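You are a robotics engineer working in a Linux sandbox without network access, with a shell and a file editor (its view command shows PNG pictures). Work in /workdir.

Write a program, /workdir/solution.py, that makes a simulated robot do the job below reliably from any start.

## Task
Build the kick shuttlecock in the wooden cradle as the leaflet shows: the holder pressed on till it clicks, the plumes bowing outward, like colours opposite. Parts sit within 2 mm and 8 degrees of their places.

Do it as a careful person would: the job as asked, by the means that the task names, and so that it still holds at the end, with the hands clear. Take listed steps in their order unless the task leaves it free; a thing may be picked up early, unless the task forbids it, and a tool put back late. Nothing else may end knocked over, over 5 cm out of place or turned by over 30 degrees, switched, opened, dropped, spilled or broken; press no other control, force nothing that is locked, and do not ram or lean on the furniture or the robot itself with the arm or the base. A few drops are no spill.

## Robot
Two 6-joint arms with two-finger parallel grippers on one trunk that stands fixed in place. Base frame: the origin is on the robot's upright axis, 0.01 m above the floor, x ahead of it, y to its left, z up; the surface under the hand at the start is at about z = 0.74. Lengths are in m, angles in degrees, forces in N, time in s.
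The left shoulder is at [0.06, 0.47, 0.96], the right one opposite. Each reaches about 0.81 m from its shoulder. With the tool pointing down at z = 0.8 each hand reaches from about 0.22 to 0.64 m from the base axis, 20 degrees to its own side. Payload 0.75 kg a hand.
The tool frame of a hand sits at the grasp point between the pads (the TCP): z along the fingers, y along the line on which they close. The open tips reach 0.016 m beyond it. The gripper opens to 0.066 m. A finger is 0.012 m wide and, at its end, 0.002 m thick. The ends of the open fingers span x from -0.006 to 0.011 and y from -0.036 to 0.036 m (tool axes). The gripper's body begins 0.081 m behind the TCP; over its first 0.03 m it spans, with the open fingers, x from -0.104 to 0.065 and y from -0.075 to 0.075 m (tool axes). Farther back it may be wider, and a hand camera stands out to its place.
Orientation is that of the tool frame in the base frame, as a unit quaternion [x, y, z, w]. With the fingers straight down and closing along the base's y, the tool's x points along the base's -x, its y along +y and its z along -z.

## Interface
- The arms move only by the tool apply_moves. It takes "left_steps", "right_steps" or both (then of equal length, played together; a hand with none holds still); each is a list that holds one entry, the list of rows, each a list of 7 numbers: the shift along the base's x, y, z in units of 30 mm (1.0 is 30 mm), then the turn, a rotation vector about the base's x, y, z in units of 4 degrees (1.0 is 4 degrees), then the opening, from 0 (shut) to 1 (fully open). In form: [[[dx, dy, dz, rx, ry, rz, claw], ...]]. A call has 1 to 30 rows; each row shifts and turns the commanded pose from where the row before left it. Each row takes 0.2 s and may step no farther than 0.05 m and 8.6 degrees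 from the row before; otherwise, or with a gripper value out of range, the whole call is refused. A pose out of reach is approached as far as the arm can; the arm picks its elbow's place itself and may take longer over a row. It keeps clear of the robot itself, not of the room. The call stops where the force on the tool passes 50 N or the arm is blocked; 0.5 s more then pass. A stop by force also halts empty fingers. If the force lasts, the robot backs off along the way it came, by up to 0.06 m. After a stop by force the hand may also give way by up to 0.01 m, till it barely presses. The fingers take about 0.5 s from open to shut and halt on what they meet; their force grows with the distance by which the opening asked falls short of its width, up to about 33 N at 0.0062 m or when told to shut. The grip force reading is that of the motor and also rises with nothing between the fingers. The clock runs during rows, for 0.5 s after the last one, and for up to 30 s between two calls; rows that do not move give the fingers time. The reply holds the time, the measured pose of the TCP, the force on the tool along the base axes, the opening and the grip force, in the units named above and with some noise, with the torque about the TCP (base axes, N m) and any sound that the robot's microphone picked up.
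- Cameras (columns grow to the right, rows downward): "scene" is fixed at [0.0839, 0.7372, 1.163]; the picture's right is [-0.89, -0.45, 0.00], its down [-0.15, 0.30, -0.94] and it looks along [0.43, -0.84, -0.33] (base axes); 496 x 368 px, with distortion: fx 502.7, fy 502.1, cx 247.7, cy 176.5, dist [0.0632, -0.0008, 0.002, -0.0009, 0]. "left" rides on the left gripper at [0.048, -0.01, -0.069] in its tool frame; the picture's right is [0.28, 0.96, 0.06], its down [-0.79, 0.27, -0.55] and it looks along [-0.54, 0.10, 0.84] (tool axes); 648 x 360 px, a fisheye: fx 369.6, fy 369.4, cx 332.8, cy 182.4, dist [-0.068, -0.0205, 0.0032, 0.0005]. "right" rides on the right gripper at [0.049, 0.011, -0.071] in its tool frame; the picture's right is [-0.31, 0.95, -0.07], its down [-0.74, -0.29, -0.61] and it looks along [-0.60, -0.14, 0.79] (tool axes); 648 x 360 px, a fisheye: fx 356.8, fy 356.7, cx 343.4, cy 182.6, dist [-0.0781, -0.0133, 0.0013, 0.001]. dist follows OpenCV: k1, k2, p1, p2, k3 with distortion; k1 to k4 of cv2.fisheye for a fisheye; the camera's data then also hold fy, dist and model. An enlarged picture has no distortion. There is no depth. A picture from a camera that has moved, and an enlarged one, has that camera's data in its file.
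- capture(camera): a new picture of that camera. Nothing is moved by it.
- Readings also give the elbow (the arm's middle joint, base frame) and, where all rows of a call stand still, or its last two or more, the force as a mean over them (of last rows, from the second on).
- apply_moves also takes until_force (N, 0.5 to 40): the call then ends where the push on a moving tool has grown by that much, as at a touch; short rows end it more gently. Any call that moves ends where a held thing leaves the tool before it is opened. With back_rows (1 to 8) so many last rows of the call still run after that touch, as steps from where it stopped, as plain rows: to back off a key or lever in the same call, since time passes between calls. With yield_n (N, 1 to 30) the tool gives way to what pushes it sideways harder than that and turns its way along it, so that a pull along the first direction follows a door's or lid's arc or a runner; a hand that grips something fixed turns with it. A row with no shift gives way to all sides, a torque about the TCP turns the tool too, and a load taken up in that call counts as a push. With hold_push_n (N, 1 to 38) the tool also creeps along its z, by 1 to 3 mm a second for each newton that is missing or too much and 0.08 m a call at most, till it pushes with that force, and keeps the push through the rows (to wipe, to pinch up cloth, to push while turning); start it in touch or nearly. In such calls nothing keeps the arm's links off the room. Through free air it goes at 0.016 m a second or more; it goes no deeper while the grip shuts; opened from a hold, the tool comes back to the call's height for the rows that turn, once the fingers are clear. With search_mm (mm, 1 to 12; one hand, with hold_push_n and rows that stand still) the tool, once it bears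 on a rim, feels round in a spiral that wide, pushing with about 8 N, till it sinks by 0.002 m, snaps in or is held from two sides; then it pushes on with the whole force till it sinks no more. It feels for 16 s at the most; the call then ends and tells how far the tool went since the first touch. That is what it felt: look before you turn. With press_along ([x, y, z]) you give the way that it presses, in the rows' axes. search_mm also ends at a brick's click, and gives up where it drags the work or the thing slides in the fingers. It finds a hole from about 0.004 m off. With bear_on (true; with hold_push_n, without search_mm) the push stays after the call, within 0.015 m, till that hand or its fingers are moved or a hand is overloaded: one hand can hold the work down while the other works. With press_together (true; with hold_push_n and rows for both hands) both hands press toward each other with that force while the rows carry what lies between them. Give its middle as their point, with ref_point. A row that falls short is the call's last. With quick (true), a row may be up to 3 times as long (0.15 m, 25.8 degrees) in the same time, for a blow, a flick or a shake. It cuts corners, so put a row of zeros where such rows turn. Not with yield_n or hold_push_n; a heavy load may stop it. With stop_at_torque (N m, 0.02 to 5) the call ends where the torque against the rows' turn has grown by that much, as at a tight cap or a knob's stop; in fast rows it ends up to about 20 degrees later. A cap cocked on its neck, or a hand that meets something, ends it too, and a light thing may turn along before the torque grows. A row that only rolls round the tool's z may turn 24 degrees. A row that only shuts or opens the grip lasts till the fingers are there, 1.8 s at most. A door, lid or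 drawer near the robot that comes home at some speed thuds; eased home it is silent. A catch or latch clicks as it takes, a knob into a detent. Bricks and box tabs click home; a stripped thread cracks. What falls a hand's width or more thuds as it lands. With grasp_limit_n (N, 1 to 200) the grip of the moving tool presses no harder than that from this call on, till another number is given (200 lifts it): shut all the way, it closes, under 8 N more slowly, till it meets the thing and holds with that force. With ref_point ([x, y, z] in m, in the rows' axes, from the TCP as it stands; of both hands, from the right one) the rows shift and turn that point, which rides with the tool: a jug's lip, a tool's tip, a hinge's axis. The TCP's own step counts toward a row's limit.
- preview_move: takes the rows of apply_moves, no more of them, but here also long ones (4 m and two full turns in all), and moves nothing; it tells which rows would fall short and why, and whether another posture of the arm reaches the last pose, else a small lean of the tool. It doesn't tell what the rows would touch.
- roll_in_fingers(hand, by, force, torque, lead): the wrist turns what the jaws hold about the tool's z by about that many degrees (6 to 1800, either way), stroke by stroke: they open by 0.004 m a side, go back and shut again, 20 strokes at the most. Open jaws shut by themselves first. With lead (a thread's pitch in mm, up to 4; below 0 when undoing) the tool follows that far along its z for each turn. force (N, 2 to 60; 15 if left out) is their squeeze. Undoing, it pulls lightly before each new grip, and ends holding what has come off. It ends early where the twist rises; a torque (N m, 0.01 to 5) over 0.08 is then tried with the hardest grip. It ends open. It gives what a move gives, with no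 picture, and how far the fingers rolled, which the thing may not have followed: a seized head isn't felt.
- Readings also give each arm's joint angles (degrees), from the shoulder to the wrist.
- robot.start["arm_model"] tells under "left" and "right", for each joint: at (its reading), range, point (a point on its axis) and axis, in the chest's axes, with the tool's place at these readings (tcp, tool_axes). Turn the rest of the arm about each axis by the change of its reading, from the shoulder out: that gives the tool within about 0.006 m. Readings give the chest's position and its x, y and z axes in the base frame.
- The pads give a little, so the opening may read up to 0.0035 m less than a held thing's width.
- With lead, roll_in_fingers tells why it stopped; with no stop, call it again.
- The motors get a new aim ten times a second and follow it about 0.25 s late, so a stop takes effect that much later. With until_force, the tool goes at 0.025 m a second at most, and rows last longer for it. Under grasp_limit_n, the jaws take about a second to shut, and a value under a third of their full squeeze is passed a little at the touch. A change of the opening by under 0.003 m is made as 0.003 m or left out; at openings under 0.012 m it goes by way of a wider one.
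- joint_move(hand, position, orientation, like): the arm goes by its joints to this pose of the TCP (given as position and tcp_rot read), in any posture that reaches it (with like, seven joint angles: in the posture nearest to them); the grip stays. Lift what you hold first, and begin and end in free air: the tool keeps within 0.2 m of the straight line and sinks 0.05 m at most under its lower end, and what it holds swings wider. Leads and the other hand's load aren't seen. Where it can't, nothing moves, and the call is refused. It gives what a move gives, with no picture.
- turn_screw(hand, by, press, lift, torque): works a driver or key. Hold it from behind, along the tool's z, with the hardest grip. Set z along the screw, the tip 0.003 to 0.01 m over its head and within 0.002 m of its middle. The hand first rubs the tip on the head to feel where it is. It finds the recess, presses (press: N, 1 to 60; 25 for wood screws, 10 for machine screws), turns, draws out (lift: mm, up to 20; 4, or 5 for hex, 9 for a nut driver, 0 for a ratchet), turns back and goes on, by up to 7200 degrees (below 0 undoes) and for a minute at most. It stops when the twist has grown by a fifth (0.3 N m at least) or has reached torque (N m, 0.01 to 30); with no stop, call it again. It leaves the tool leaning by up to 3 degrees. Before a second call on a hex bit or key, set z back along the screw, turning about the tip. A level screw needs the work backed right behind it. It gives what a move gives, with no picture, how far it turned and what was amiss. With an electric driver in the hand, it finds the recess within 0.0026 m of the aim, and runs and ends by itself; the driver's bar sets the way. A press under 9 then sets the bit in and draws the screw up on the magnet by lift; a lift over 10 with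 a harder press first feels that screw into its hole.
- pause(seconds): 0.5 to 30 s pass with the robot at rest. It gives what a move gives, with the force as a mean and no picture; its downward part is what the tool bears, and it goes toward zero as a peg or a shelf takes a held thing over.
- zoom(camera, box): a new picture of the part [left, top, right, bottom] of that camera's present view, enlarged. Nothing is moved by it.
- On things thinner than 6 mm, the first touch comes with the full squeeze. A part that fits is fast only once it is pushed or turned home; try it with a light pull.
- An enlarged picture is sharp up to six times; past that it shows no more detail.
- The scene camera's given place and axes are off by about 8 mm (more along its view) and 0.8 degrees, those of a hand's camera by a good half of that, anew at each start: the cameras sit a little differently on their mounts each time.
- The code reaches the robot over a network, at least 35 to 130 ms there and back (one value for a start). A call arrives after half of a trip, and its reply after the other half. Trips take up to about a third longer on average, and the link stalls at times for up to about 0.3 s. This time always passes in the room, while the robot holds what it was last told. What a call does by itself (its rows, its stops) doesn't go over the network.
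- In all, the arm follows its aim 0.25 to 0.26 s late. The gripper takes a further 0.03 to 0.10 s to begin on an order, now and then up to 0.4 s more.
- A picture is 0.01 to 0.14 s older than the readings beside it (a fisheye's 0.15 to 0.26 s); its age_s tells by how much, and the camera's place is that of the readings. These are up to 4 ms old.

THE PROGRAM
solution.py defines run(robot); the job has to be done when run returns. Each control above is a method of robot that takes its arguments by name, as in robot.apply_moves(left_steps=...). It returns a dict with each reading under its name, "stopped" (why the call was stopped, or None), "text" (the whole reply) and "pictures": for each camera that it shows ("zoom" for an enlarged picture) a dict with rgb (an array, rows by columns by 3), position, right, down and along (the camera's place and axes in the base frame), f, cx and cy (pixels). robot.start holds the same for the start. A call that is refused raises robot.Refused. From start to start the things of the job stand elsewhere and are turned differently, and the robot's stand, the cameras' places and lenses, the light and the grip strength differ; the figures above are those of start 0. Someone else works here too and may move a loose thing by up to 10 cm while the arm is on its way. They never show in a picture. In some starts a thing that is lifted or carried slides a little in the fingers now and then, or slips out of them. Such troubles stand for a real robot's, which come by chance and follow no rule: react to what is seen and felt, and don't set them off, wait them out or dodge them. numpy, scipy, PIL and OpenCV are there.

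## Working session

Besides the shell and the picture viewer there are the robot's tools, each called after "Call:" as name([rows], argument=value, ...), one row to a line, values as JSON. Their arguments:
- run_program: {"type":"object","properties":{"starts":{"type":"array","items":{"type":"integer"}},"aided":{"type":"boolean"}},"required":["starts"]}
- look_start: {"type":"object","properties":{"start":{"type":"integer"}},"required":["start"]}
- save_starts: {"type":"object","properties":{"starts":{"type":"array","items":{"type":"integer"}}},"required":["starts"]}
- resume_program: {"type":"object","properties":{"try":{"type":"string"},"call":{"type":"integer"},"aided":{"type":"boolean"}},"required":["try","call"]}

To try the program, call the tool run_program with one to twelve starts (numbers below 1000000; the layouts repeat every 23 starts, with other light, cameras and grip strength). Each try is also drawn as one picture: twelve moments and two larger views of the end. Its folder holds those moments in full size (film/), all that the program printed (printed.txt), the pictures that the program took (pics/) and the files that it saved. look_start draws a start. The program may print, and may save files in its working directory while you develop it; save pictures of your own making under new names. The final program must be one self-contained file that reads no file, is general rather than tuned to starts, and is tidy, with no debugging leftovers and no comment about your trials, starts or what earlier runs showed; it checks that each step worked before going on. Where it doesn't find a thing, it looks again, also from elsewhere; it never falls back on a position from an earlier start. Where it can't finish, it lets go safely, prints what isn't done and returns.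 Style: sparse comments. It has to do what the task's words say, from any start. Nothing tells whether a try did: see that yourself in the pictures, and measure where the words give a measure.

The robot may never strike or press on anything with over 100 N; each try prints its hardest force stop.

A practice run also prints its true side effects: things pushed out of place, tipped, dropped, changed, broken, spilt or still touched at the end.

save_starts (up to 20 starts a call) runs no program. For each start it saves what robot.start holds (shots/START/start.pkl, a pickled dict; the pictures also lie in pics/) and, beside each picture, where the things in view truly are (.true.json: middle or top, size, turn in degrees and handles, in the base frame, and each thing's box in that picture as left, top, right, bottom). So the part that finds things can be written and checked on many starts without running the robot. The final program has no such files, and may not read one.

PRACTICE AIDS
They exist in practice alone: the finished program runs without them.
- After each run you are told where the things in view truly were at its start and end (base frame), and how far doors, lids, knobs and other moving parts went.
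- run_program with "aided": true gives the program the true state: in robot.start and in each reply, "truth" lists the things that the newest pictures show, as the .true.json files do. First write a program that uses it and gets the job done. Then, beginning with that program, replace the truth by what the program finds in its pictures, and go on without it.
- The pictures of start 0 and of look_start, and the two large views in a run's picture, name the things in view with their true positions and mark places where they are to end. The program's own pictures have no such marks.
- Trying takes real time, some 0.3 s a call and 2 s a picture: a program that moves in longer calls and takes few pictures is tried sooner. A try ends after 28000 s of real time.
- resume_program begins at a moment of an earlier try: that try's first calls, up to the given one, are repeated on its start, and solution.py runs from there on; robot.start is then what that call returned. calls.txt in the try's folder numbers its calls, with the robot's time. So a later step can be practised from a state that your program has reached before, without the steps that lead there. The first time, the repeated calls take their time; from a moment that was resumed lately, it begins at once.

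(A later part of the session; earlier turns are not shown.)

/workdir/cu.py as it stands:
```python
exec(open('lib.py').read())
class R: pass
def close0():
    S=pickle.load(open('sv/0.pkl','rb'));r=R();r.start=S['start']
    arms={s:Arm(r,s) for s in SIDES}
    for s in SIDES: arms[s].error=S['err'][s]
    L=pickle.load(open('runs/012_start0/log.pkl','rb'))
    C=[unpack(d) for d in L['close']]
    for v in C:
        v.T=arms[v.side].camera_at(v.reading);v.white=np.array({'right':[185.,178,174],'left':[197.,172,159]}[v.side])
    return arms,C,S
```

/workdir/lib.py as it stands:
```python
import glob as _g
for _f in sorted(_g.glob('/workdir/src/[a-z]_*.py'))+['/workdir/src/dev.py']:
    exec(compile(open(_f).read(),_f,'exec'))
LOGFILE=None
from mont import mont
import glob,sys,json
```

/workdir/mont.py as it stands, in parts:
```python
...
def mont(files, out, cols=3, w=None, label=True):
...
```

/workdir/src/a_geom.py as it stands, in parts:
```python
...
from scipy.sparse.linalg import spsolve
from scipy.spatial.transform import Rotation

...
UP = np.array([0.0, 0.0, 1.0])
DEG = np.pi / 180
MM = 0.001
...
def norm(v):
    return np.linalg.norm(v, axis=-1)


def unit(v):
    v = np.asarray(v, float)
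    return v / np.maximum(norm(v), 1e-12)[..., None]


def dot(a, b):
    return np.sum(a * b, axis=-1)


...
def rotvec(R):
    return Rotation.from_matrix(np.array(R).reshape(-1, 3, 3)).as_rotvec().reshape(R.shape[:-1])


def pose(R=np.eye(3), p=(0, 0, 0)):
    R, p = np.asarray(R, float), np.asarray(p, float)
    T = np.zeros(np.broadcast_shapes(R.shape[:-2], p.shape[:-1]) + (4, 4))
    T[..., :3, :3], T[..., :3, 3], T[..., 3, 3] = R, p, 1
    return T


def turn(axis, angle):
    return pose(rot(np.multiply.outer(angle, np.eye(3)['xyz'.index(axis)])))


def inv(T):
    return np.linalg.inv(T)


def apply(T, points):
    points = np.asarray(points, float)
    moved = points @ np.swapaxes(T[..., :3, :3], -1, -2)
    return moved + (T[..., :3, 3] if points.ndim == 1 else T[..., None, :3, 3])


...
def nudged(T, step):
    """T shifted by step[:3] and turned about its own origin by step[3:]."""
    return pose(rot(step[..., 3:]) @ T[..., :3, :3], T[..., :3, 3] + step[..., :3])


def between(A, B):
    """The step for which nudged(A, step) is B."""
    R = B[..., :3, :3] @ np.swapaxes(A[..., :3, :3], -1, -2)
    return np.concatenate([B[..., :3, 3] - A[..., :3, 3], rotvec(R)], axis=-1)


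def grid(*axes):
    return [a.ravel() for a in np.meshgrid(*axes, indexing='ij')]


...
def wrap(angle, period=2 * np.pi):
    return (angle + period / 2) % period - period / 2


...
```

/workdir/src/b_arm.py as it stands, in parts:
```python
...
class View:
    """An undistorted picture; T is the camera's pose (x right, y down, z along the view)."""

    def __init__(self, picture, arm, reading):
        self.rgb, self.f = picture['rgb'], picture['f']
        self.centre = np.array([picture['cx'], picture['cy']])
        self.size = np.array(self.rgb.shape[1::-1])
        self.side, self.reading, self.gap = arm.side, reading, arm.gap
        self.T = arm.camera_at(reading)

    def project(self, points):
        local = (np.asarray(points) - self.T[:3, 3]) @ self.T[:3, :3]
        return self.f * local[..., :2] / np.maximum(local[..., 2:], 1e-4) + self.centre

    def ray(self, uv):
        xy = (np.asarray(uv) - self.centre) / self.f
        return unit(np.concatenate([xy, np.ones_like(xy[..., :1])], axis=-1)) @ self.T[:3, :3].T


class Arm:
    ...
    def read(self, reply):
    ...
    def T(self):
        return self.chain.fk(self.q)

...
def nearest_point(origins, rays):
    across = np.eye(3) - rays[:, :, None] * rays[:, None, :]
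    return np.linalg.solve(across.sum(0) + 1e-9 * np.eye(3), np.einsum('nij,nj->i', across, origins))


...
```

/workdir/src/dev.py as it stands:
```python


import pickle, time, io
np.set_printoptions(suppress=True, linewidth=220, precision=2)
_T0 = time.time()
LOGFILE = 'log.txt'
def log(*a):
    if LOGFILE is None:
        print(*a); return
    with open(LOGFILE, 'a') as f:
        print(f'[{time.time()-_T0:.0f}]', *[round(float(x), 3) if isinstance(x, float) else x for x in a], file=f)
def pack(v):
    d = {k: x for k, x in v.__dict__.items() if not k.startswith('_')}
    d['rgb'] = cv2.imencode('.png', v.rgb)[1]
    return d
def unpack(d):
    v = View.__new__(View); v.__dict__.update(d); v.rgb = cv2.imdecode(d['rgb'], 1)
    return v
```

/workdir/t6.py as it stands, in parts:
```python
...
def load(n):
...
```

View /workdir/v/a.png

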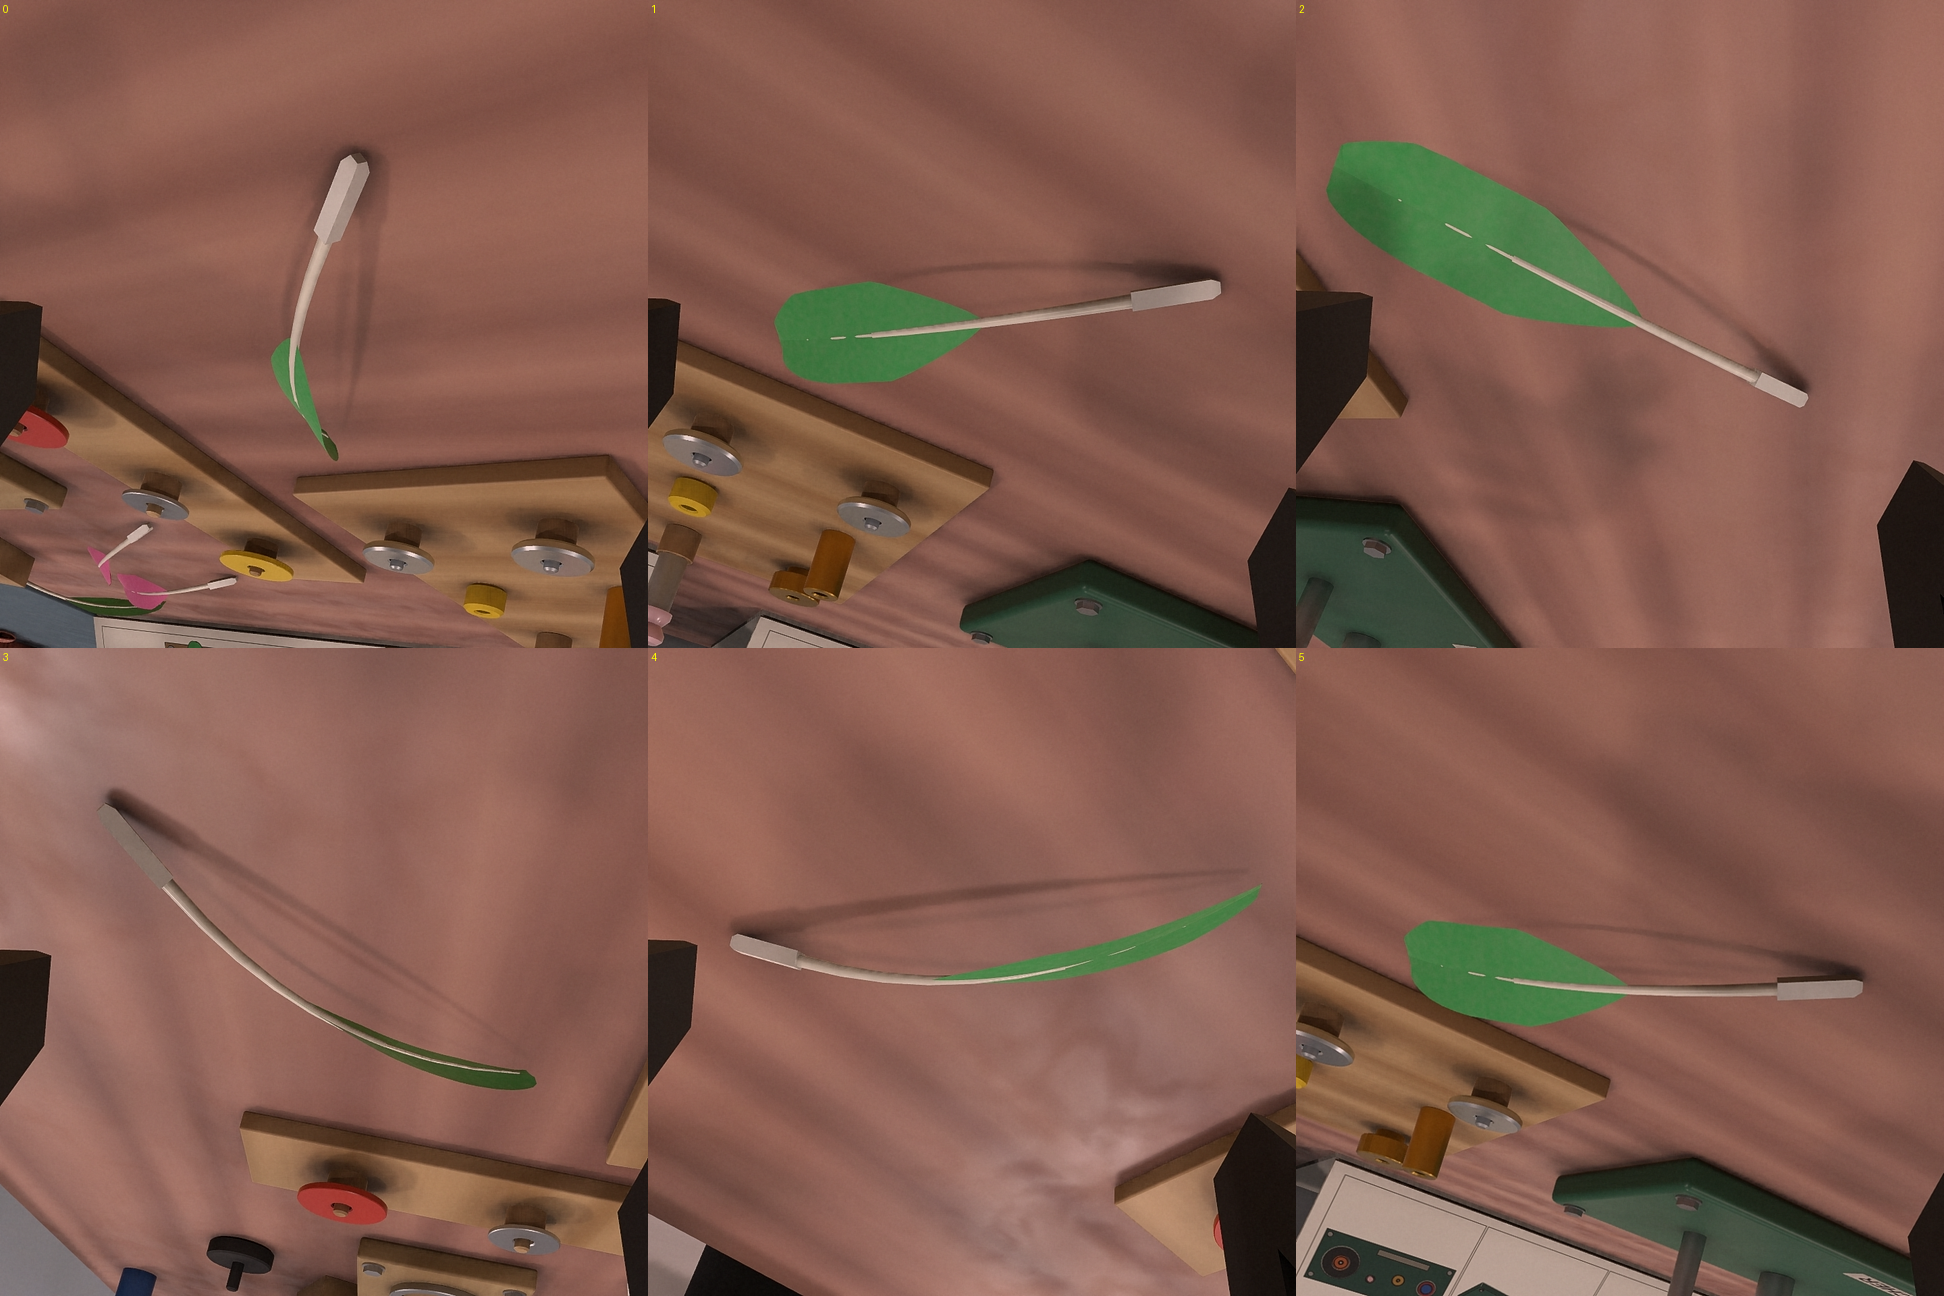

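```bash
cd /workdir && cat > t7.py <<'E'
exec(open('cu.py').read())
arms,C,S=close0()
def tri(d):
    o=np.array([C[i].T[:3,3] for i in d]);r=np.array([C[i].ray(np.array(uv,float)) for i,uv in d.items()])
    p=nearest_point(o,r);return p,np.array([norm(C[i].project(p)-uv) for i,uv in d.items()])
K=dict(tip={1:(355,157),2:(572,287),3:(509,401),4:(103,158),5:(83,293),6:(565,340)},
top={1:(326,237),2:(484,301),3:(462,379),4:(168,235),5:(151,311),6:(482,342)},
base={1:(293,340),2:(334,324),3:(344,321),4:(312,358),5:(287,331),6:(331,342)},
end={2:(131,341),3:(38,167),5:(612,240),6:(113,311)},
a1={2:(222,282),3:(254,211),6:(224,281)},a2={2:(144,294),3:(117,143),6:(128,273)},a3={2:(127,320),3:(46,144),6:(109,291)},b1={2:(245,380),3:(207,313),6:(238,378)},b3={2:(135,364),3:(31,190),6:(117,332)},
m={2:(224,334),3:(217,258),5:(417,320),6:(217,332)})
P={k:tri(d) for k,d in K.items()}
o=P['tip'][0];z=unit(P['top'][0]-o);x=P['end'][0]-o;x=unit(x-z*(x@z));T=pose(np.array([x,np.cross(z,x),z]).T,o)
for k,(p,e) in P.items(): print(k,apply(inv(T),p)/MM/.96,e)
print(T.round(4).tolist())
for n in ('cradle','foot','holder'):
    print(n,[ (v.T[:3,3].round(3)) for v in C if v.name==n])
k=648/480
for nm,d in dict(b1={7:(108*k,162*k),8:((600-480)*k,191*k)},b2={7:(377*k,50*k),8:((851-480)*k,126*k)},ring={7:(266*k,200*k),8:((737-480)*k,238*k)},bb={7:(377*k,50*k),8:((600-480)*k,191*k)},bc={7:(382*k,236*k),8:((851-480)*k,126*k)},bd={7:(188*k,309*k),8:((831-480)*k,279*k)},be={7:(108*k,162*k),8:((650-480)*k,328*k)}).items(): p,e=tri(d);print(nm,p*1000,e)
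E
python t7.py
```

```text
tip [-0.  0.  0.] [3.02 1.39 2.59 3.91 1.58 1.5 ]
top [-0.    0.   20.02] [4.43 1.6  5.27 4.46 2.02 1.3 ]
base [ 5.7   0.38 58.69] [ 5.69  7.94 10.92 29.21  4.73  5.98]
end [ 43.87   0.   126.29] [0.6  1.95 1.27 2.11]
a1 [ 14.37 -13.95  84.88] [1.75 0.21 1.68]
a2 [ 31.11 -13.39 114.23] [2.45 0.21 2.65]
a3 [ 43.47  -5.93 125.94] [1.88 0.9  1.9 ]
b1 [16.02 12.19 85.08] [0.7  0.87 1.37]
b3 [ 41.99   5.93 125.99] [2.05 4.75 1.87]
m [15.69 -0.71 88.41] [0.85 0.79 0.82 0.82]
[[0.6338, 0.4166, 0.6517, 0.3705], [0.334, 0.6125, -0.7164, 0.228], [-0.6976, 0.6717, 0.2491, 0.744], [0.0, 0.0, 0.0, 1.0]]
cradle [array([ 0.32, -0.08,  0.89]), array([ 0.5 , -0.23,  0.89])]
foot [array([ 0.36, -0.09,  0.93]), array([ 0.43, -0.21,  0.87]), array([ 0.23, -0.04,  0.87])]
holder [array([ 0.27, -0.2 ,  0.93]), array([ 0.33, -0.31,  0.9 ]), array([ 0.17, -0.16,  0.9 ])]
b1 [493.56 -97.16 727.8 ] [106.64 121.77]
b2 [434.28 -48.64 735.47] [134.99 104.78]
ring [473.59 -65.9  754.38] [0.48 0.46]
bb [517.87  -1.26 662.49] [5.52 4.97]
bc [447.   -70.09 770.98] [191.28 171.11]
bd [457.28 -93.9  793.84] [7.19 7.22]
be [478.91 -91.28 764.31] [185.68 185.77]
```

```bash
cd /workdir && python - <<'E'
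s=open('src/a_geom.py').read()
s=s.replace("from scipy.spatial.transform import Rotation","from scipy.spatial import ConvexHull\nfrom scipy.spatial.transform import Rotation")
open('src/a_geom.py','w').write(s)
E
cat > src/c_shape.py <<'E'


# ---------------------------------------------------------------- shapes (sizes in mm)

class Shape:
    """Convex pieces, each (colour, corners), and the rims of holes, each (colour, corners, face's z)."""

    def __init__(self, pieces, holes=(), spacing=1.0):
        edges, planes = [], []
        for number, (colour, corners) in enumerate(pieces):
            hull = ConvexHull(corners)
            planes.append(hull.equations[np.unique(hull.equations.round(4), axis=0, return_index=True)[1]])
            for face, k in zip(*np.nonzero(hull.neighbors > np.arange(hull.nsimplex)[:, None])):
                n, m = hull.equations[[face, hull.neighbors[face, k]], :3]
                if n @ m < 0.9999:
                    edges.append((*hull.points[np.delete(hull.simplices[face], k)], n, m, n + m, colour, number))
        for colour, rim, z in holes:
            for a, b in zip(rim, np.roll(rim, 1, axis=0)):
                edges.append((a, b, z * UP, z * UP, rim.mean(0) - (a + b) / 2, colour, -1))
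        a, b, n, m, out, colour, owner = map(np.array, zip(*edges))
        count = np.ceil(norm(b - a) / spacing).astype(int)
        i = np.repeat(np.arange(len(a)), count)
        share = np.concatenate([(np.arange(c) + 0.5) / c for c in count])
        self.points = (a[i] + share[:, None] * (b - a)[i]) * MM
        self.steps = ((b - a) / count[:, None])[i] * MM
        self.normals, self.out, self.colour, self.owner = np.array([n[i], m[i]]), unit(out[i]), colour[i], owner[i]
        self.planes = np.concatenate(planes) * [1, 1, 1, MM]
        self.first = np.cumsum([0] + [len(p) for p in planes[:-1]])
        self.middle = (self.points.min(0) + self.points.max(0)) / 2
        self.radius = norm(self.points - self.middle).max()

    def heights(self, points):
        return points @ self.planes[:, :3].T + self.planes[:, 3]

    def gaps(self, points):
        """For each point and piece, about how far outside it lies."""
        return np.maximum.reduceat(self.heights(points), self.first, axis=-1)

    def crossed(self, points, eye, grow):
        """For each point and piece, whether the line to the eye runs through the piece."""
        start = self.heights(points) - grow
        rise = self.heights(eye) - grow - start
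        at = -start / np.where(np.abs(rise) < 1e-12, 1e-12, rise)
        enter = np.maximum.reduceat(np.where(rise <= -1e-12, at, 0), self.first, axis=-1)
        leave = np.minimum.reduceat(np.where(rise <= -1e-12, 1, at), self.first, axis=-1)
        return np.maximum(enter, 0) < np.minimum(leave, 1)


def circle(r, z, x=0, y=0, sides=40):
    angle = (np.arange(sides) + 0.5) * 2 * np.pi / sides
    return np.c_[x + r * np.cos(angle), y + r * np.sin(angle), np.full(sides, z)]


def square(width, z, x=0, y=0):
    return circle(width / np.sqrt(2), z, x, y, 4)


def lathe(*profile):
    return np.concatenate([circle(r, z) for r, z in profile])


def box(xs, ys, zs):
    return np.transpose(grid(xs, ys, zs)).astype(float)
E
cat > src/d_fit.py <<'E'


# ---------------------------------------------------------------- fitting shapes to pictures

# Ranges of hue, saturation and value, with the leaflet's paper as white.
COLOURS = {
    'pink': ((305, 342), (0.35, 2), (0.3, 9)),
    'green': ((100, 160), (0.35, 2), (0.2, 9)),
    'red': ((350, 370), (0.58, 2), (0.3, 9)),
    'yellow': ((44, 60), (0.68, 2), (0.4, 9)),
    'blue': ((208, 240), (0.45, 2), (0.12, 9)),
    'black': (None, (-1, 0.35), (-1, 0.36)),
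    'white': (None, (-1, 0.17), (0.5, 9)),
    'steel': (None, (-1, 0.17), (0.4, 9)),
    'wood': ((22, 48), (0.3, 0.7), (0.2, 9)),
}


def likeness(colour, rgb):
    h, s, v = np.moveaxis(cv2.cvtColor(np.float32(rgb), cv2.COLOR_RGB2HSV), -1, 0)
    hue, saturation, value = COLOURS[colour]

    def within(x, limits, soft):
        return np.clip(1 + np.minimum(x - limits[0], limits[1] - x) / soft, 0, 1)

    like = within(s, saturation, 0.13) * within(v, value, 0.1)
    if hue:
        middle = (hue[0] + hue[1]) / 2
        like *= within(middle + wrap(h - middle, 360), hue, 4 + (hue[1] - hue[0]) / 5)
    return like


class Body:
    """A shape at a pose T, given in the base frame or, while it is held, in that hand's tool frame."""

    def __init__(self, shape, T=None, scale=1.0, hand=None):
        self.shape, self.T, self.scale, self.hand = shape, T, scale, hand

    def pose_in(self, view):
        return view.tools[self.hand] @ self.T if self.hand else self.T

    def local(self, view, points):
        return apply(inv(self.pose_in(view)), points) / self.scale


class Outline:
    """The edges of a body that one view shows, with the picture's likeliest edges near each."""

    def __init__(self, body, view, others, reach):
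        self.body, self.view = body, view
        shape, T, eye = body.shape, body.pose_in(view), view.T[:3, 3]
        own_eye = body.local(view, eye)
        facing = dot(shape.normals, unit(own_eye - shape.points))
        rim = (facing[0] * facing[1] < 0) | ((shape.owner < 0) & (facing[0] > 0.15))
        crease = (facing.min(0) > 0.1) & (dot(*shape.normals) < 0.5)
        i = np.flatnonzero(rim | crease)
        world = apply(T, body.scale * shape.points[i])
        uv = view.project(world)
        seen = np.all((uv > 4) & (uv < view.size - 5), axis=1)
        i, world = i[seen], world[seen]
        lifted = shape.points[i] + (shape.owner[i] < 0)[:, None] * shape.normals[0, i] * 0.1 * MM
        hidden = shape.crossed(lifted, own_eye, 0.03 * MM) & (shape.owner[i, None] != np.arange(len(shape.first)))
        hidden = hidden.any(1) | view.behind_hands(world)
        for other in others:
            if other is not body:
                hidden |= other.shape.crossed(other.local(view, world), other.local(view, eye), -0.1 * MM).any(1)
        self.i, world = i[~hidden], world[~hidden]
        self.rim = rim[self.i]
        if not len(world):
            return
        self.uv = view.project(world)
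        along = view.project(world + shape.steps[self.i] @ T[:3, :3].T) - self.uv
        outward = view.project(world + MM * shape.out[self.i] @ T[:3, :3].T) - self.uv
        self.normal = unit(along[:, ::-1] * [1, -1])
        self.normal *= np.where(dot(self.normal, outward) < 0, -1, 1)[:, None]
        self.weight = np.minimum(norm(along) / 4, 1) * np.where(self.rim, 1, 0.5)
        self.distance = norm(world - eye).mean()
        self.zoom = view.f / self.distance
        self.find_edges(max(reach * self.zoom, 3))

    def find_edges(self, span):
        step = max(span / 20, 1)
        n = int(span / step) + 4
        line = np.float32(self.uv[:, None] + (step * np.arange(-n, n + 1))[:, None] * self.normal[:, None])
        rgb = cv2.remap(self.view.image, line, None, cv2.INTER_LINEAR, borderMode=cv2.BORDER_REPLICATE)
        colours, like = self.body.shape.colour[self.i], np.zeros(rgb.shape[:2])
        for colour in set(colours):
            like[colours == colour] = likeness(colour, rgb[colours == colour])

        def at(array, shift):
            return array[:, 3 + shift:2 * n - 2 + shift]

        before, here, after = (norm(at(rgb, k + 1) - at(rgb, k - 1)) for k in (-1, 0, 1))
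        contrast = norm(at(rgb, 2) - at(rgb, -2)) / (0.1 + norm(at(rgb, 0)))
        inside, outside = np.maximum(at(like, -1), at(like, -2)), np.minimum(at(like, 2), at(like, 3))
        score = inside * (1 - 0.6 * outside) * np.clip((contrast - 0.03) / 0.2, 0, 1)
        score *= (here >= before) & (here > after)
        place = step * (np.arange(3 - n, n - 2) + (after - before) / np.maximum(2 * (2 * here - before - after), 1e-6))
        best = np.argsort(-score, axis=1)[:, :4]
        self.score = np.take_along_axis(score, best, 1)
        self.place = np.take_along_axis(place, best, 1) * (self.score > 0)

    def pull(self, width):
        """Per edge point: where it is, how far off the picture's edge lies in pixels, and the trust in that."""
        world = apply(self.body.pose_in(self.view), self.body.scale * self.body.shape.points[self.i])
        miss = self.place - dot(self.view.project(world) - self.uv, self.normal)[:, None]
        trust = self.score * np.exp(-0.5 * miss ** 2 / ((width * self.zoom) ** 2 + 0.8 ** 2))
        total = trust.sum(1)
        return world, dot(trust, miss) / (total + 1e-9), total / (total + 0.1) * self.weight


def fit(doubts, views, reach, others=(), wobble=0.4 * MM):
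    """Moves bodies onto their edges in the views and tells for each the share of its outline that matches.

    doubts gives for each body the spread of its shift, turn and scale; each view may be off by wobble.
    """
    bodies = list(doubts)
    first = [(b.T, b.scale) for b in bodies]
    for view in views:
        view.shift = np.zeros(2)
    n = 7 * len(bodies)
    while True:
        outlines = [Outline(b, v, {*bodies, *others}, reach) for b in bodies for v in views]
        outlines = [o for o in outlines if len(o.i) > 3]
        zooms = {o.view: o.zoom for o in outlines}
        spread = np.r_[np.ravel([doubts[b] for b in bodies]), np.repeat([wobble * zooms.get(v, 1) for v in views], 2)]
        for width in reach * np.geomspace(0.6, 0.15, 7):
            off = [np.r_[between(T, b.T), b.scale - scale] for b, (T, scale) in zip(bodies, first)]
            H, g = np.diag(spread ** -2), -np.concatenate(off + [v.shift for v in views]) / spread ** 2
            for o in outlines:
                world, miss, trust = o.pull(width)
                T, camera = o.body.pose_in(o.view), o.view.T
                local = apply(inv(camera), world)
                slope = np.c_[o.normal, -dot(o.normal, local[:, :2]) / local[:, 2]] * o.view.f / local[:, 2:]
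                carrier = T[:3, :3] @ o.body.T[:3, :3].T
                slope, lever = slope @ camera[:3, :3].T @ carrier, (world - T[:3, 3]) @ carrier
                J = np.c_[slope, np.cross(lever, slope), dot(slope, lever) / o.body.scale, o.normal]
                k = np.r_[7 * bodies.index(o.body) + np.arange(7), n + 2 * views.index(o.view) + np.arange(2)]
                trust = trust / ((width * o.zoom) ** 2 + 0.8 ** 2)
                H[np.ix_(k, k)] += J.T @ (J * trust[:, None])
                g[k] += J.T @ (trust * miss)
            change = np.linalg.solve(H, g)
            for body, step in zip(bodies, change[:n].reshape(-1, 7)):
                body.T, body.scale = nudged(body.T, step[:6]), body.scale + step[6]
            for view, step in zip(views, change[n:].reshape(-1, 2)):
                view.shift = view.shift + step
        if reach < 0.9 * MM:
            break
        reach = max(reach / 2, 0.8 * MM)
    matched, length = np.zeros(len(bodies)), np.zeros(len(bodies))
    for o in outlines:
        matched[bodies.index(o.body)] += o.pull(0.2 * MM)[2][o.rim].sum()
        length[bodies.index(o.body)] += o.weight[o.rim].sum()
    fit.outlines, fit.cov = outlines, inv(H)  # dev
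    return matched / (length + 10)
E
python - <<'E'
s=open('/workdir/src/b_arm.py').read()
s=s.replace('''        return self.f * local[..., :2] / np.maximum(local[..., 2:], 1e-4) + self.centre
''','''        return self.f * local[..., :2] / np.maximum(local[..., 2:], 1e-4) + self.centre + self.shift
''').replace('''(x right, y down, z along the view)."""
''','''(x right, y down, z along the view)."""
    shift = np.zeros(2)
''').replace('''    def ray(self, uv):''','''    @cached_property
    def image(self):
        return cv2.GaussianBlur(np.float32(self.rgb / self.white), (0, 0), 0.6)

    def behind_hands(self, points):
        return np.zeros(len(points), bool)

    def ray(self, uv):''')
open('/workdir/src/b_arm.py','w').write(s)
s=open('/workdir/src/a_geom.py').read()
open('/workdir/src/a_geom.py','w').write("from functools import cached_property\n\n"+s)
s=open('/workdir/src/dev.py').read()
s=s.replace("if not k.startswith('_')}","if not k.startswith('_') and k != 'image'}")
s+='''
def overlay(view, outlines, crop=None, size=480):
    os_ = [o for o in outlines if o.view is view]
    P = [(view.project(w), t / o.weight.clip(1e-9)) for o in os_ for w, m, t in [o.pull(0.2 * MM)]]
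    lo, span = np.zeros(2), float(view.size.max())
    if crop and P:
        a = np.concatenate([p for p, _ in P]); span = np.ptp(a, axis=0).max() * crop + 8; lo = (a.min(0) + a.max(0)) / 2 - span / 2
    k = size / span
    im = cv2.warpAffine(view.rgb, np.array([[k, 0, -lo[0] * k], [0, k, -lo[1] * k]]), (size, size), flags=cv2.INTER_CUBIC)
    im = np.uint8(255 * (im / 255) ** 0.8)
    for p, t in P:
        for q, w in zip((p - lo) * k, t):
            cv2.circle(im, tuple(int(x) for x in (q * 16).clip(-1e6, 1e6)), 14, (0, 255, 255) if w > .5 else (255, 0, 0), -1, cv2.LINE_AA, 4)
    return im
'''
open('/workdir/src/dev.py','w').write(s)
E
cat > shapefit.py <<'E'
from scipy.optimize import least_squares
from scipy.spatial import cKDTree
def shapefit(build,par,body,views,doubt,free=None,rounds=3,reach=1.5*MM,wobble=.5*MM,sig=1.0):
    """dev: refine named dims of a shape against the picture edges"""
    free=free or list(par)
    for r in range(rounds):
        body.shape=build(par);q=fit({body:doubt},views,reach,wobble=wobble)
        O=[Outline(body,v,[body],reach) for v in views];O=[o for o in O if len(o.i)>3]
        base=body.shape;D=[]
        for k in free:
            s=build({**par,k:par[k]+0.01})
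            key=lambda s:np.c_[s.points/MM,s.out*2,np.abs(unit(s.steps))]
            d,j=cKDTree(key(s)).query(key(base));dv=(s.points[j]-base.points)/.01
            t=unit(base.steps);dv-=t*dot(dv,t)[:,None];dv[norm(dv)>3*MM]=0;D.append(dv)
        D=np.array(D);n=len(free);rows=[];rhs=[]
        wid=max(reach*.4*.5**r,.12*MM)
        for vi,o in enumerate(O):
            w,miss,tr=o.pull(wid);T=body.pose_in(o.view);cam=o.view.T;l=apply(inv(cam),w)
            sl=(np.c_[o.normal,-dot(o.normal,l[:,:2])/l[:,2]]*o.view.f/l[:,2:])@cam[:3,:3].T
            J=np.zeros((len(w),n+6+2*len(O)));J[:,:n]=dot(D[:,o.i]@T[:3,:3].T*body.scale,sl).T
            J[:,n:n+3]=sl*MM;J[:,n+3:n+6]=np.cross(w-T[:3,3],sl)*DEG;J[:,n+6+2*vi:n+8+2*vi]=o.normal*o.zoom*MM
            rows.append(J*np.sqrt(tr)[:,None]);rhs.append(miss*np.sqrt(tr))
        J=np.vstack(rows);y=np.concatenate(rhs)
        H=J.T@J+np.diag(np.r_[np.ones(n)/sig**2,(MM/doubt[:3])**2,(DEG/doubt[3:6])**2,np.full(2*len(O),(MM/wobble)**2)])
        x=np.linalg.solve(H,J.T@y)
        for k,d in zip(free,x): par[k]+=d
        if not body.hand: body.T=nudged(body.T,np.r_[x[n:n+3]*MM,x[n+3:n+6]*DEG])
    sd=np.sqrt(np.diag(inv(H)))
    body.shape=build(par);q=fit({body:doubt},views,reach,wobble=wobble)
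    print(q,'rms',np.std(y-J@x).round(2),' '.join(f'{k}={par[k]:.2f}'+(f'(±{s:.1f})' if s>.15 else '') for k,s in zip(free,sd)))
    print('  view shifts mm',[ (o.view.shift/o.zoom/MM).round(1).tolist() for o in fit.outlines])
def foot(p): return Shape([('black',lathe((p['R'],0),(p['R'],p['h']-p['c']),(p['R']-p['c'],p['h']))),('black',lathe((p['r'],p['h']),(p['r'],p['H']-p['d']),(p['r']-p['e'],p['H'])))])
def holder(p): return Shape([('blue',lathe((p['R'],0),(p['R'],p['H'])))],[('blue',square(p['w'],p['H'],p['o']*x,p['o']*y),1) for x,y in((1,0),(0,1),(-1,0),(0,-1))])
def cradle(p): return Shape([('wood',np.r_[square(p['W'],0),square(p['W'],p['h'])]),('steel',lathe((p['R'],p['h']),(p['R'],p['H'])))]+[('steel',np.r_[circle(p['br'],p['h'],x,y,16),circle(p['br'],p['h']+1,x,y,16),circle(p['bt'],p['bh'],x,y,16)]) for x,y,_ in square(p['B'],0)],[('steel',circle(p['r'],p['H']),1)])
ZS=[30,42,54,66,78]
def plume(p):
    P=[('white',np.r_[square(p['t'],0),square(p['w'],p['c']),square(p['w'],p['L'])])]
    rings=[circle(p['r0']+(p['r1']-p['r0'])*(z-20)/40,z,x,0,12) for z,x in [(p['L'],p['x20'])]+[(z,p[f'x{z}']) for z in (30,40,50,60)]]
    P+=[('white',np.r_[a,b]) for a,b in zip(rings,rings[1:])]
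    st=[np.array([[p[f'm{i}']-.25,0,p[f'z{i}']],[p[f'm{i}']+.25,0,p[f'z{i}']],[p[f'e{i}'],p[f'w{i}'],p[f'z{i}']],[p[f'e{i}'],-p[f'v{i}'],p[f'z{i}']]]) for i in range(6)]
    return Shape(P+[(p.get('col','green'),np.r_[a,b]) for a,b in zip(st,st[1:])])
E
cat > t7.py <<'E'
exec(open('cu.py').read());exec(open('shapefit.py').read())
arms,C,S=close0()
ims=[]
up=np.r_[[10*MM]*3,1*DEG,1*DEG,30*DEG,1e-5];fr=np.r_[[10*MM]*3,[10*DEG]*3,1e-5]
def go(name,build,par,T,doubt,reach=3*MM,**k):
    V=[v for v in C if v.name==name];b=Body(build(par),T,.96);t=time.time()
    print(name,fit({b:doubt},V,reach),time.time()-t);shapefit(build,par,b,V,doubt,**k);print(b.T[:3,3]/MM,rotvec(b.T[:3,:3])/DEG)
    ims.extend(overlay(v,fit.outlines,1.1) for v in V[:4]);return b
go('foot',foot,dict(R=19,h=9,c=.8,r=3,H=26,d=1,e=.7),pose(p=[.358,-.084,.741]),up)
go('holder',holder,dict(R=12,H=26,w=4.9,o=5.8),pose(p=[.274,-.198,.741])@turn('z',111*DEG),up)
go('cradle',cradle,dict(W=90,h=12,R=26,H=15,r=20,br=6,bt=4.5,bh=16,B=72),pose(p=[.4736,-.0659,.741]),up,6*MM,rounds=5)
par=dict(t=2.6,w=4.4,c=2,L=20,r0=1.7,r1=1.1,x20=0,x30=.4,x40=1.6,x50=3.5,x60=6)
for i,(z,m,w) in enumerate(zip([58,72,85,99,113,126],[5.5,10,14.5,22,31,42.5],[1,7.5,12.5,12.5,11.5,6])): par.update({f'z{i}':z,f'm{i}':m,f'e{i}':m+.1*w,f'w{i}':w,f'v{i}':w})
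go('plume',plume,par,np.array([[0.6338, 0.4166, 0.6517, 0.3705], [0.334, 0.6125, -0.7164, 0.228], [-0.6976, 0.6717, 0.2491, 0.744], [0.0, 0.0, 0.0, 1.0]]),fr,rounds=6)
mont(ims,'v/a.png',4)
E
python t7.py
```

```text
foot [0.43] 0.057108402252197266
[0.83] rms 0.69 R=19.07 h=9.08(±0.2) c=0.97(±0.2) r=3.46 H=25.41(±0.2) d=0.97(±0.2) e=0.99(±0.2)
  view shifts mm [[-0.7, 0.7], [-0.5, -0.2], [0.7, 0.7]]
[364.17 -84.04 741.97] [-0.08 -0.04  3.21]
holder [0.15] 0.053418874740600586
[0.15] rms 0.61 R=11.83 H=25.84 w=4.97 o=5.87
  view shifts mm [[0.1, -0.1], [-0.3, 0.4], [-0.5, -0.1]]
[ 276.86 -197.68  739.19] [ -2.44  -5.15 111.13]
cradle [0.62] 0.08668136596679688
[0.78] rms 0.52 W=89.52 h=10.49 R=26.08 H=14.84 r=19.67 br=6.15 bt=4.49 bh=15.17 B=72.23
  view shifts mm [[-0.2, -0.4], [0.6, 0.6]]
[474.89 -66.33 741.53] [-0.18 -0.16  1.12]
plume [0.64] 0.11551904678344727
[0.77] rms 0.4 t=2.36 w=4.20 c=1.96(±0.2) L=20.09 r0=1.52 r1=0.97 x20=-0.02 x30=0.19 x40=1.17 x50=2.66 x60=4.84(±0.2) z0=57.50 m0=4.80(±0.2) e0=4.58(±0.2) w0=1.61 v0=2.12 z1=70.07(±0.5) m1=9.49(±1.0) e1=8.71(±0.2) w1=7.31(±0.2) v1=8.18(±0.2) z2=85.04(±0.2) m2=14.50(±1.0) e2=14.70(±0.2) w2=12.30 v2=13.72 z3=100.23(±0.5) m3=22.72(±1.0) e3=22.27(±0.4) w3=12.23 v3=13.83 z4=114.65(±0.2) m4=31.75(±1.0) e4=31.85(±0.3) w4=11.76 v4=13.24 z5=126.28 m5=43.68(±0.4) e5=42.57(±0.3) w5=7.54 v5=6.26
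  view shifts mm [[0.2, -0.2], [0.1, 0.8], [0.5, 0.1], [0.5, 0.2], [-0.2, 0.2], [-0.3, 0.1], [0.4, 0.1]]
[370.8  227.77 743.66] [54.53 52.39 -2.98]
```

View /workdir/v/a.png

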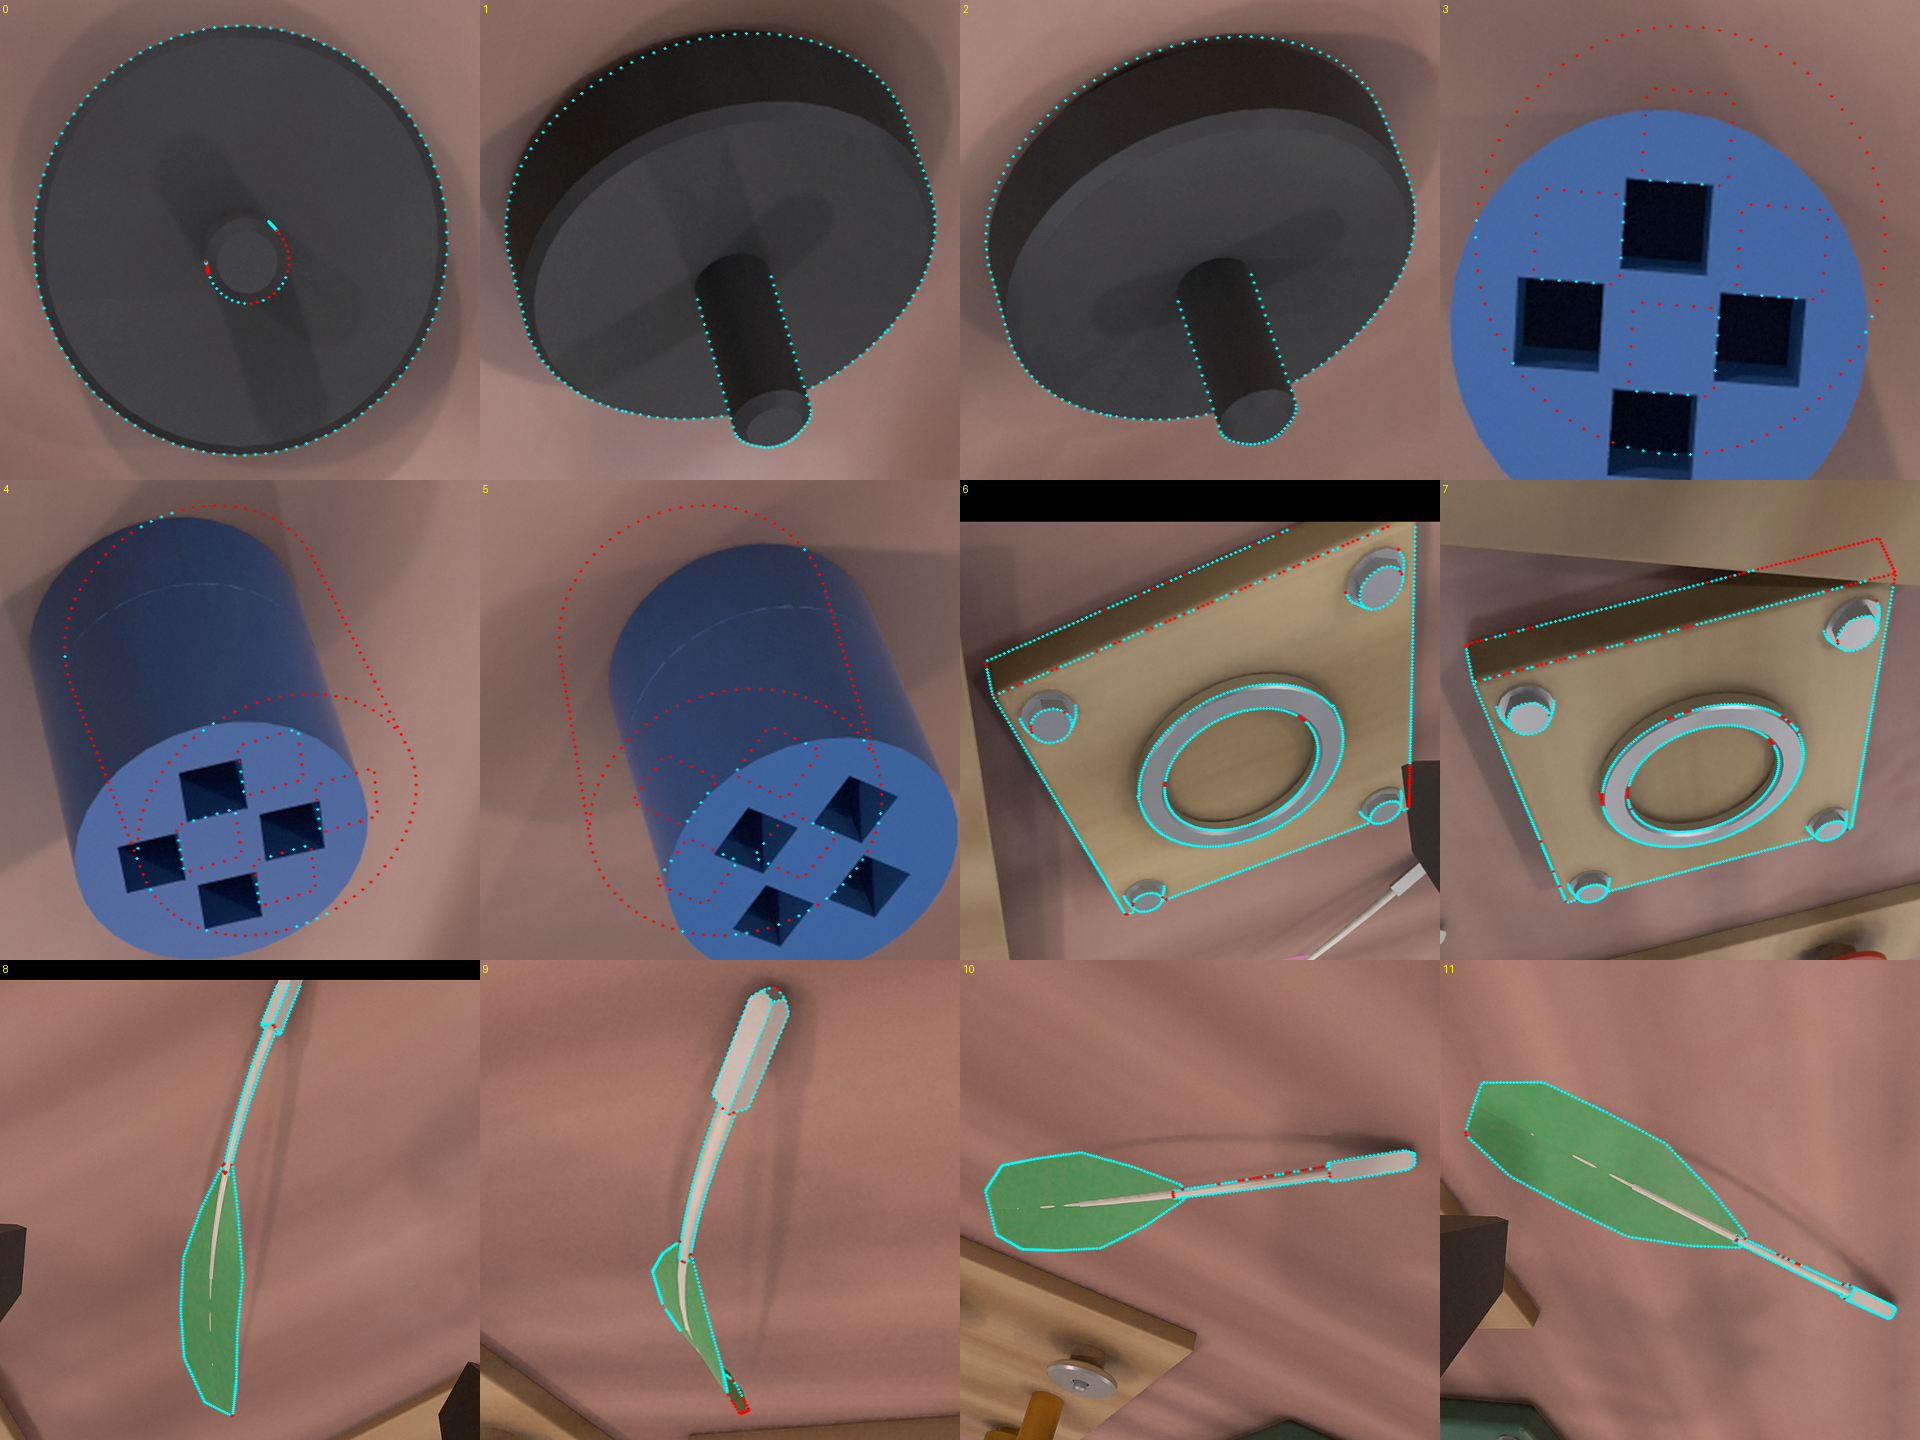

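```bash
cd /workdir && cat > t8.py <<'E'
exec(open('t6.py').read().split("if __name__")[0]);exec(open('shapefit.py').read())
sh={'rubber foot':(foot(dict(R=19,h=9,c=1,r=3.5,H=25.5,d=1,e=1)),12.75),'feather holder':(holder(dict(R=12,H=26,w=4.9,o=5.9)),13),
'red disc':(Shape([('red',lathe((18,0),(18,3)))],[('red',circle(4,3),1)]),1.5),'yellow disc':(Shape([('yellow',lathe((18,0),(18,3)))],[('yellow',circle(4,3),1)]),1.5),'steel washer':(Shape([('steel',lathe((14,0),(14,2)))],[('steel',circle(4,2),1)]),1)}
up=np.r_[[10*MM]*3,1*DEG,1*DEG,30*DEG,1e-5]
np.set_printoptions(precision=1)
for n in [0,1,2,3,4,5,6,7,8,10,12,13,14,15,16,17,18,19]:
    L,V=load(n);tr={t['name']:t for t in L['start']['truth']};s=tr['pink plume']['size'][2]/.126
    out=[];Q=[]
    for k,(shape,h) in sh.items():
        p=np.array(tr[k]['centre'])-[0,0,h*s*MM];b=Body(shape,pose(p=p)@turn('z',tr[k]['yaw']*DEG),s)
        Q.append(fit({b:up},V,8*MM,wobble=.2*MM)[0]);out.append((b.T[:3,3]-p)/MM)
    print(n,round(s,3),*out,np.array(Q))
E
python t8.py
```

```text
0 0.96 [ 6.9 -1.   2.1] [6.4 0.1 1.2] [ 7.1 -0.9  1.8] [ 7.5 -1.5  1.8] [ 7.7 -1.3  2.4] [0.7 0.6 0.6 0.7 0.7]
1 0.984 [1.8 1.3 0.2] [ 1.   1.  -0.8] [ 1.1  1.3 -1. ] [ 1.3  2.2 -1.1] [ 1.3  1.6 -0.2] [0.8 0.6 0.6 0.6 0.5]
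2 0.937 [-0.3  3.6 -1.6] [-1.1  1.9 -1.4] [-1.3  2.7 -1. ] [-1.5  3.4 -1.9] [-1.1  3.3 -2. ] [0.6 0.7 0.4 0.6 0.6]
3 1.024 [4.5 6.4 2.7] [5.  4.5 0.6] [3.1 6.4 1.9] [1.9 5.2 1.2] [2.5 6.  2.2] [0.7 0.8 0.7 0.5 0.6]
4 1.032 [-0.4 -1.3  0.2] [-0.6 -1.6 -0.3] [-1.1 -2.5 -0.6] [-1.2 -1.6 -0.6] [-0.9 -2.6 -0.2] [0.7 0.6 0.7 0.3 0.7]
5 1.048 [-4.7  0.3 -1. ] [-5.   0.6 -0.1] [-4.3  1.5 -1.1] [-5.1  1.6 -1.1] [-4.9  1.4 -1.6] [0.7 0.7 0.7 0.6 0.6]
6 1.063 [ 0.9  5.8 -0.7] [ 2.6  4.9 -1.4] [-0.5  8.9 -2. ] [-0.4  7.1 -1.8] [-0.4  8.3 -1.2] [0.8 0.8 0.6 0.4 0.8]
7 0.984 [2.2 0.5 0.9] [2.7 0.2 0.4] [2.  0.8 1. ] [1.5 0.9 1. ] [1.7 1.1 0.4] [0.8 0.7 0.6 0.3 0.6]
8 1.008 [-2.5  4.7 -3. ] [-0.7  3.5 -2.9] [-1.7  5.6 -4.4] [-1.8  4.4 -3.6] [-2.   5.  -3.6] [0.6 0.7 0.6 0.6 0.6]
10 1.024 [3.8 1.8 3.8] [5.9 4.3 3.5] [3.6 3.1 4.8] [2.8 5.4 5.5] [3.6 4.4 4.6] [0.8 0.7 0.6 0.7 0.6]
12 1.063 [1.6 3.2 3.9] [0.5 1.1 2.7] [0.4 3.5 2.8] [0.3 4.5 3. ] [1.  3.5 3.3] [0.8 0.7 0.5 0.6 0.7]
13 0.968 [1.8 0.2 3. ] [1.7 0.4 1. ] [2.4 0.6 2. ] [2.3 0.4 2.5] [1.9 0.5 1.8] [0.8 0.7 0.6 0.5 0.6]
14 1.0 [-0.6  2.9  3.1] [3.3 2.5 1.4] [-0.5  4.5  2.2] [-0.3  7.1  2.6] [-0.4  6.   3. ] [0.8 0.6 0.6 0.7 0.7]
15 1.056 [10.1 -0.9  2.8] [4.2 1.7 2.6] [10.5 -1.8  2.8] [10.6 -1.4  2.2] [10.2 -1.7  2. ] [0.7 0.3 0.6 0.6 0.5]
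16 1.0 [5.9 3.  3.4] [4.5 2.7 0.9] [3.9 4.5 3.5] [3.5 3.6 2.2] [3.6 3.7 2.3] [0.5 0.7 0.7 0.3 0.6]
17 1.04 [ 1.1 -1.6  1.7] [-0.3 -2.1  1.5] [-0.3 -1.9  1.4] [-0.  -1.7  1. ] [ 0.3 -1.7  1.7] [0.7 0.5 0.7 0.7 0.5]
18 0.937 [0.7 4.6 0.4] [3.8 3.2 0.5] [1.3 4.4 0.9] [1.  5.8 1.2] [1.8 5.2 0.6] [0.7 0.7 0.7 0.7 0.7]
19 0.984 [ 1.2 -0.7  2.6] [ 0.7 -0.3  1.6] [ 0.9 -0.5  1.7] [ 0.7 -0.5  1.1] [ 1. -1.  2.] [0.7 0.6 0.7 0.5 0.7]
```

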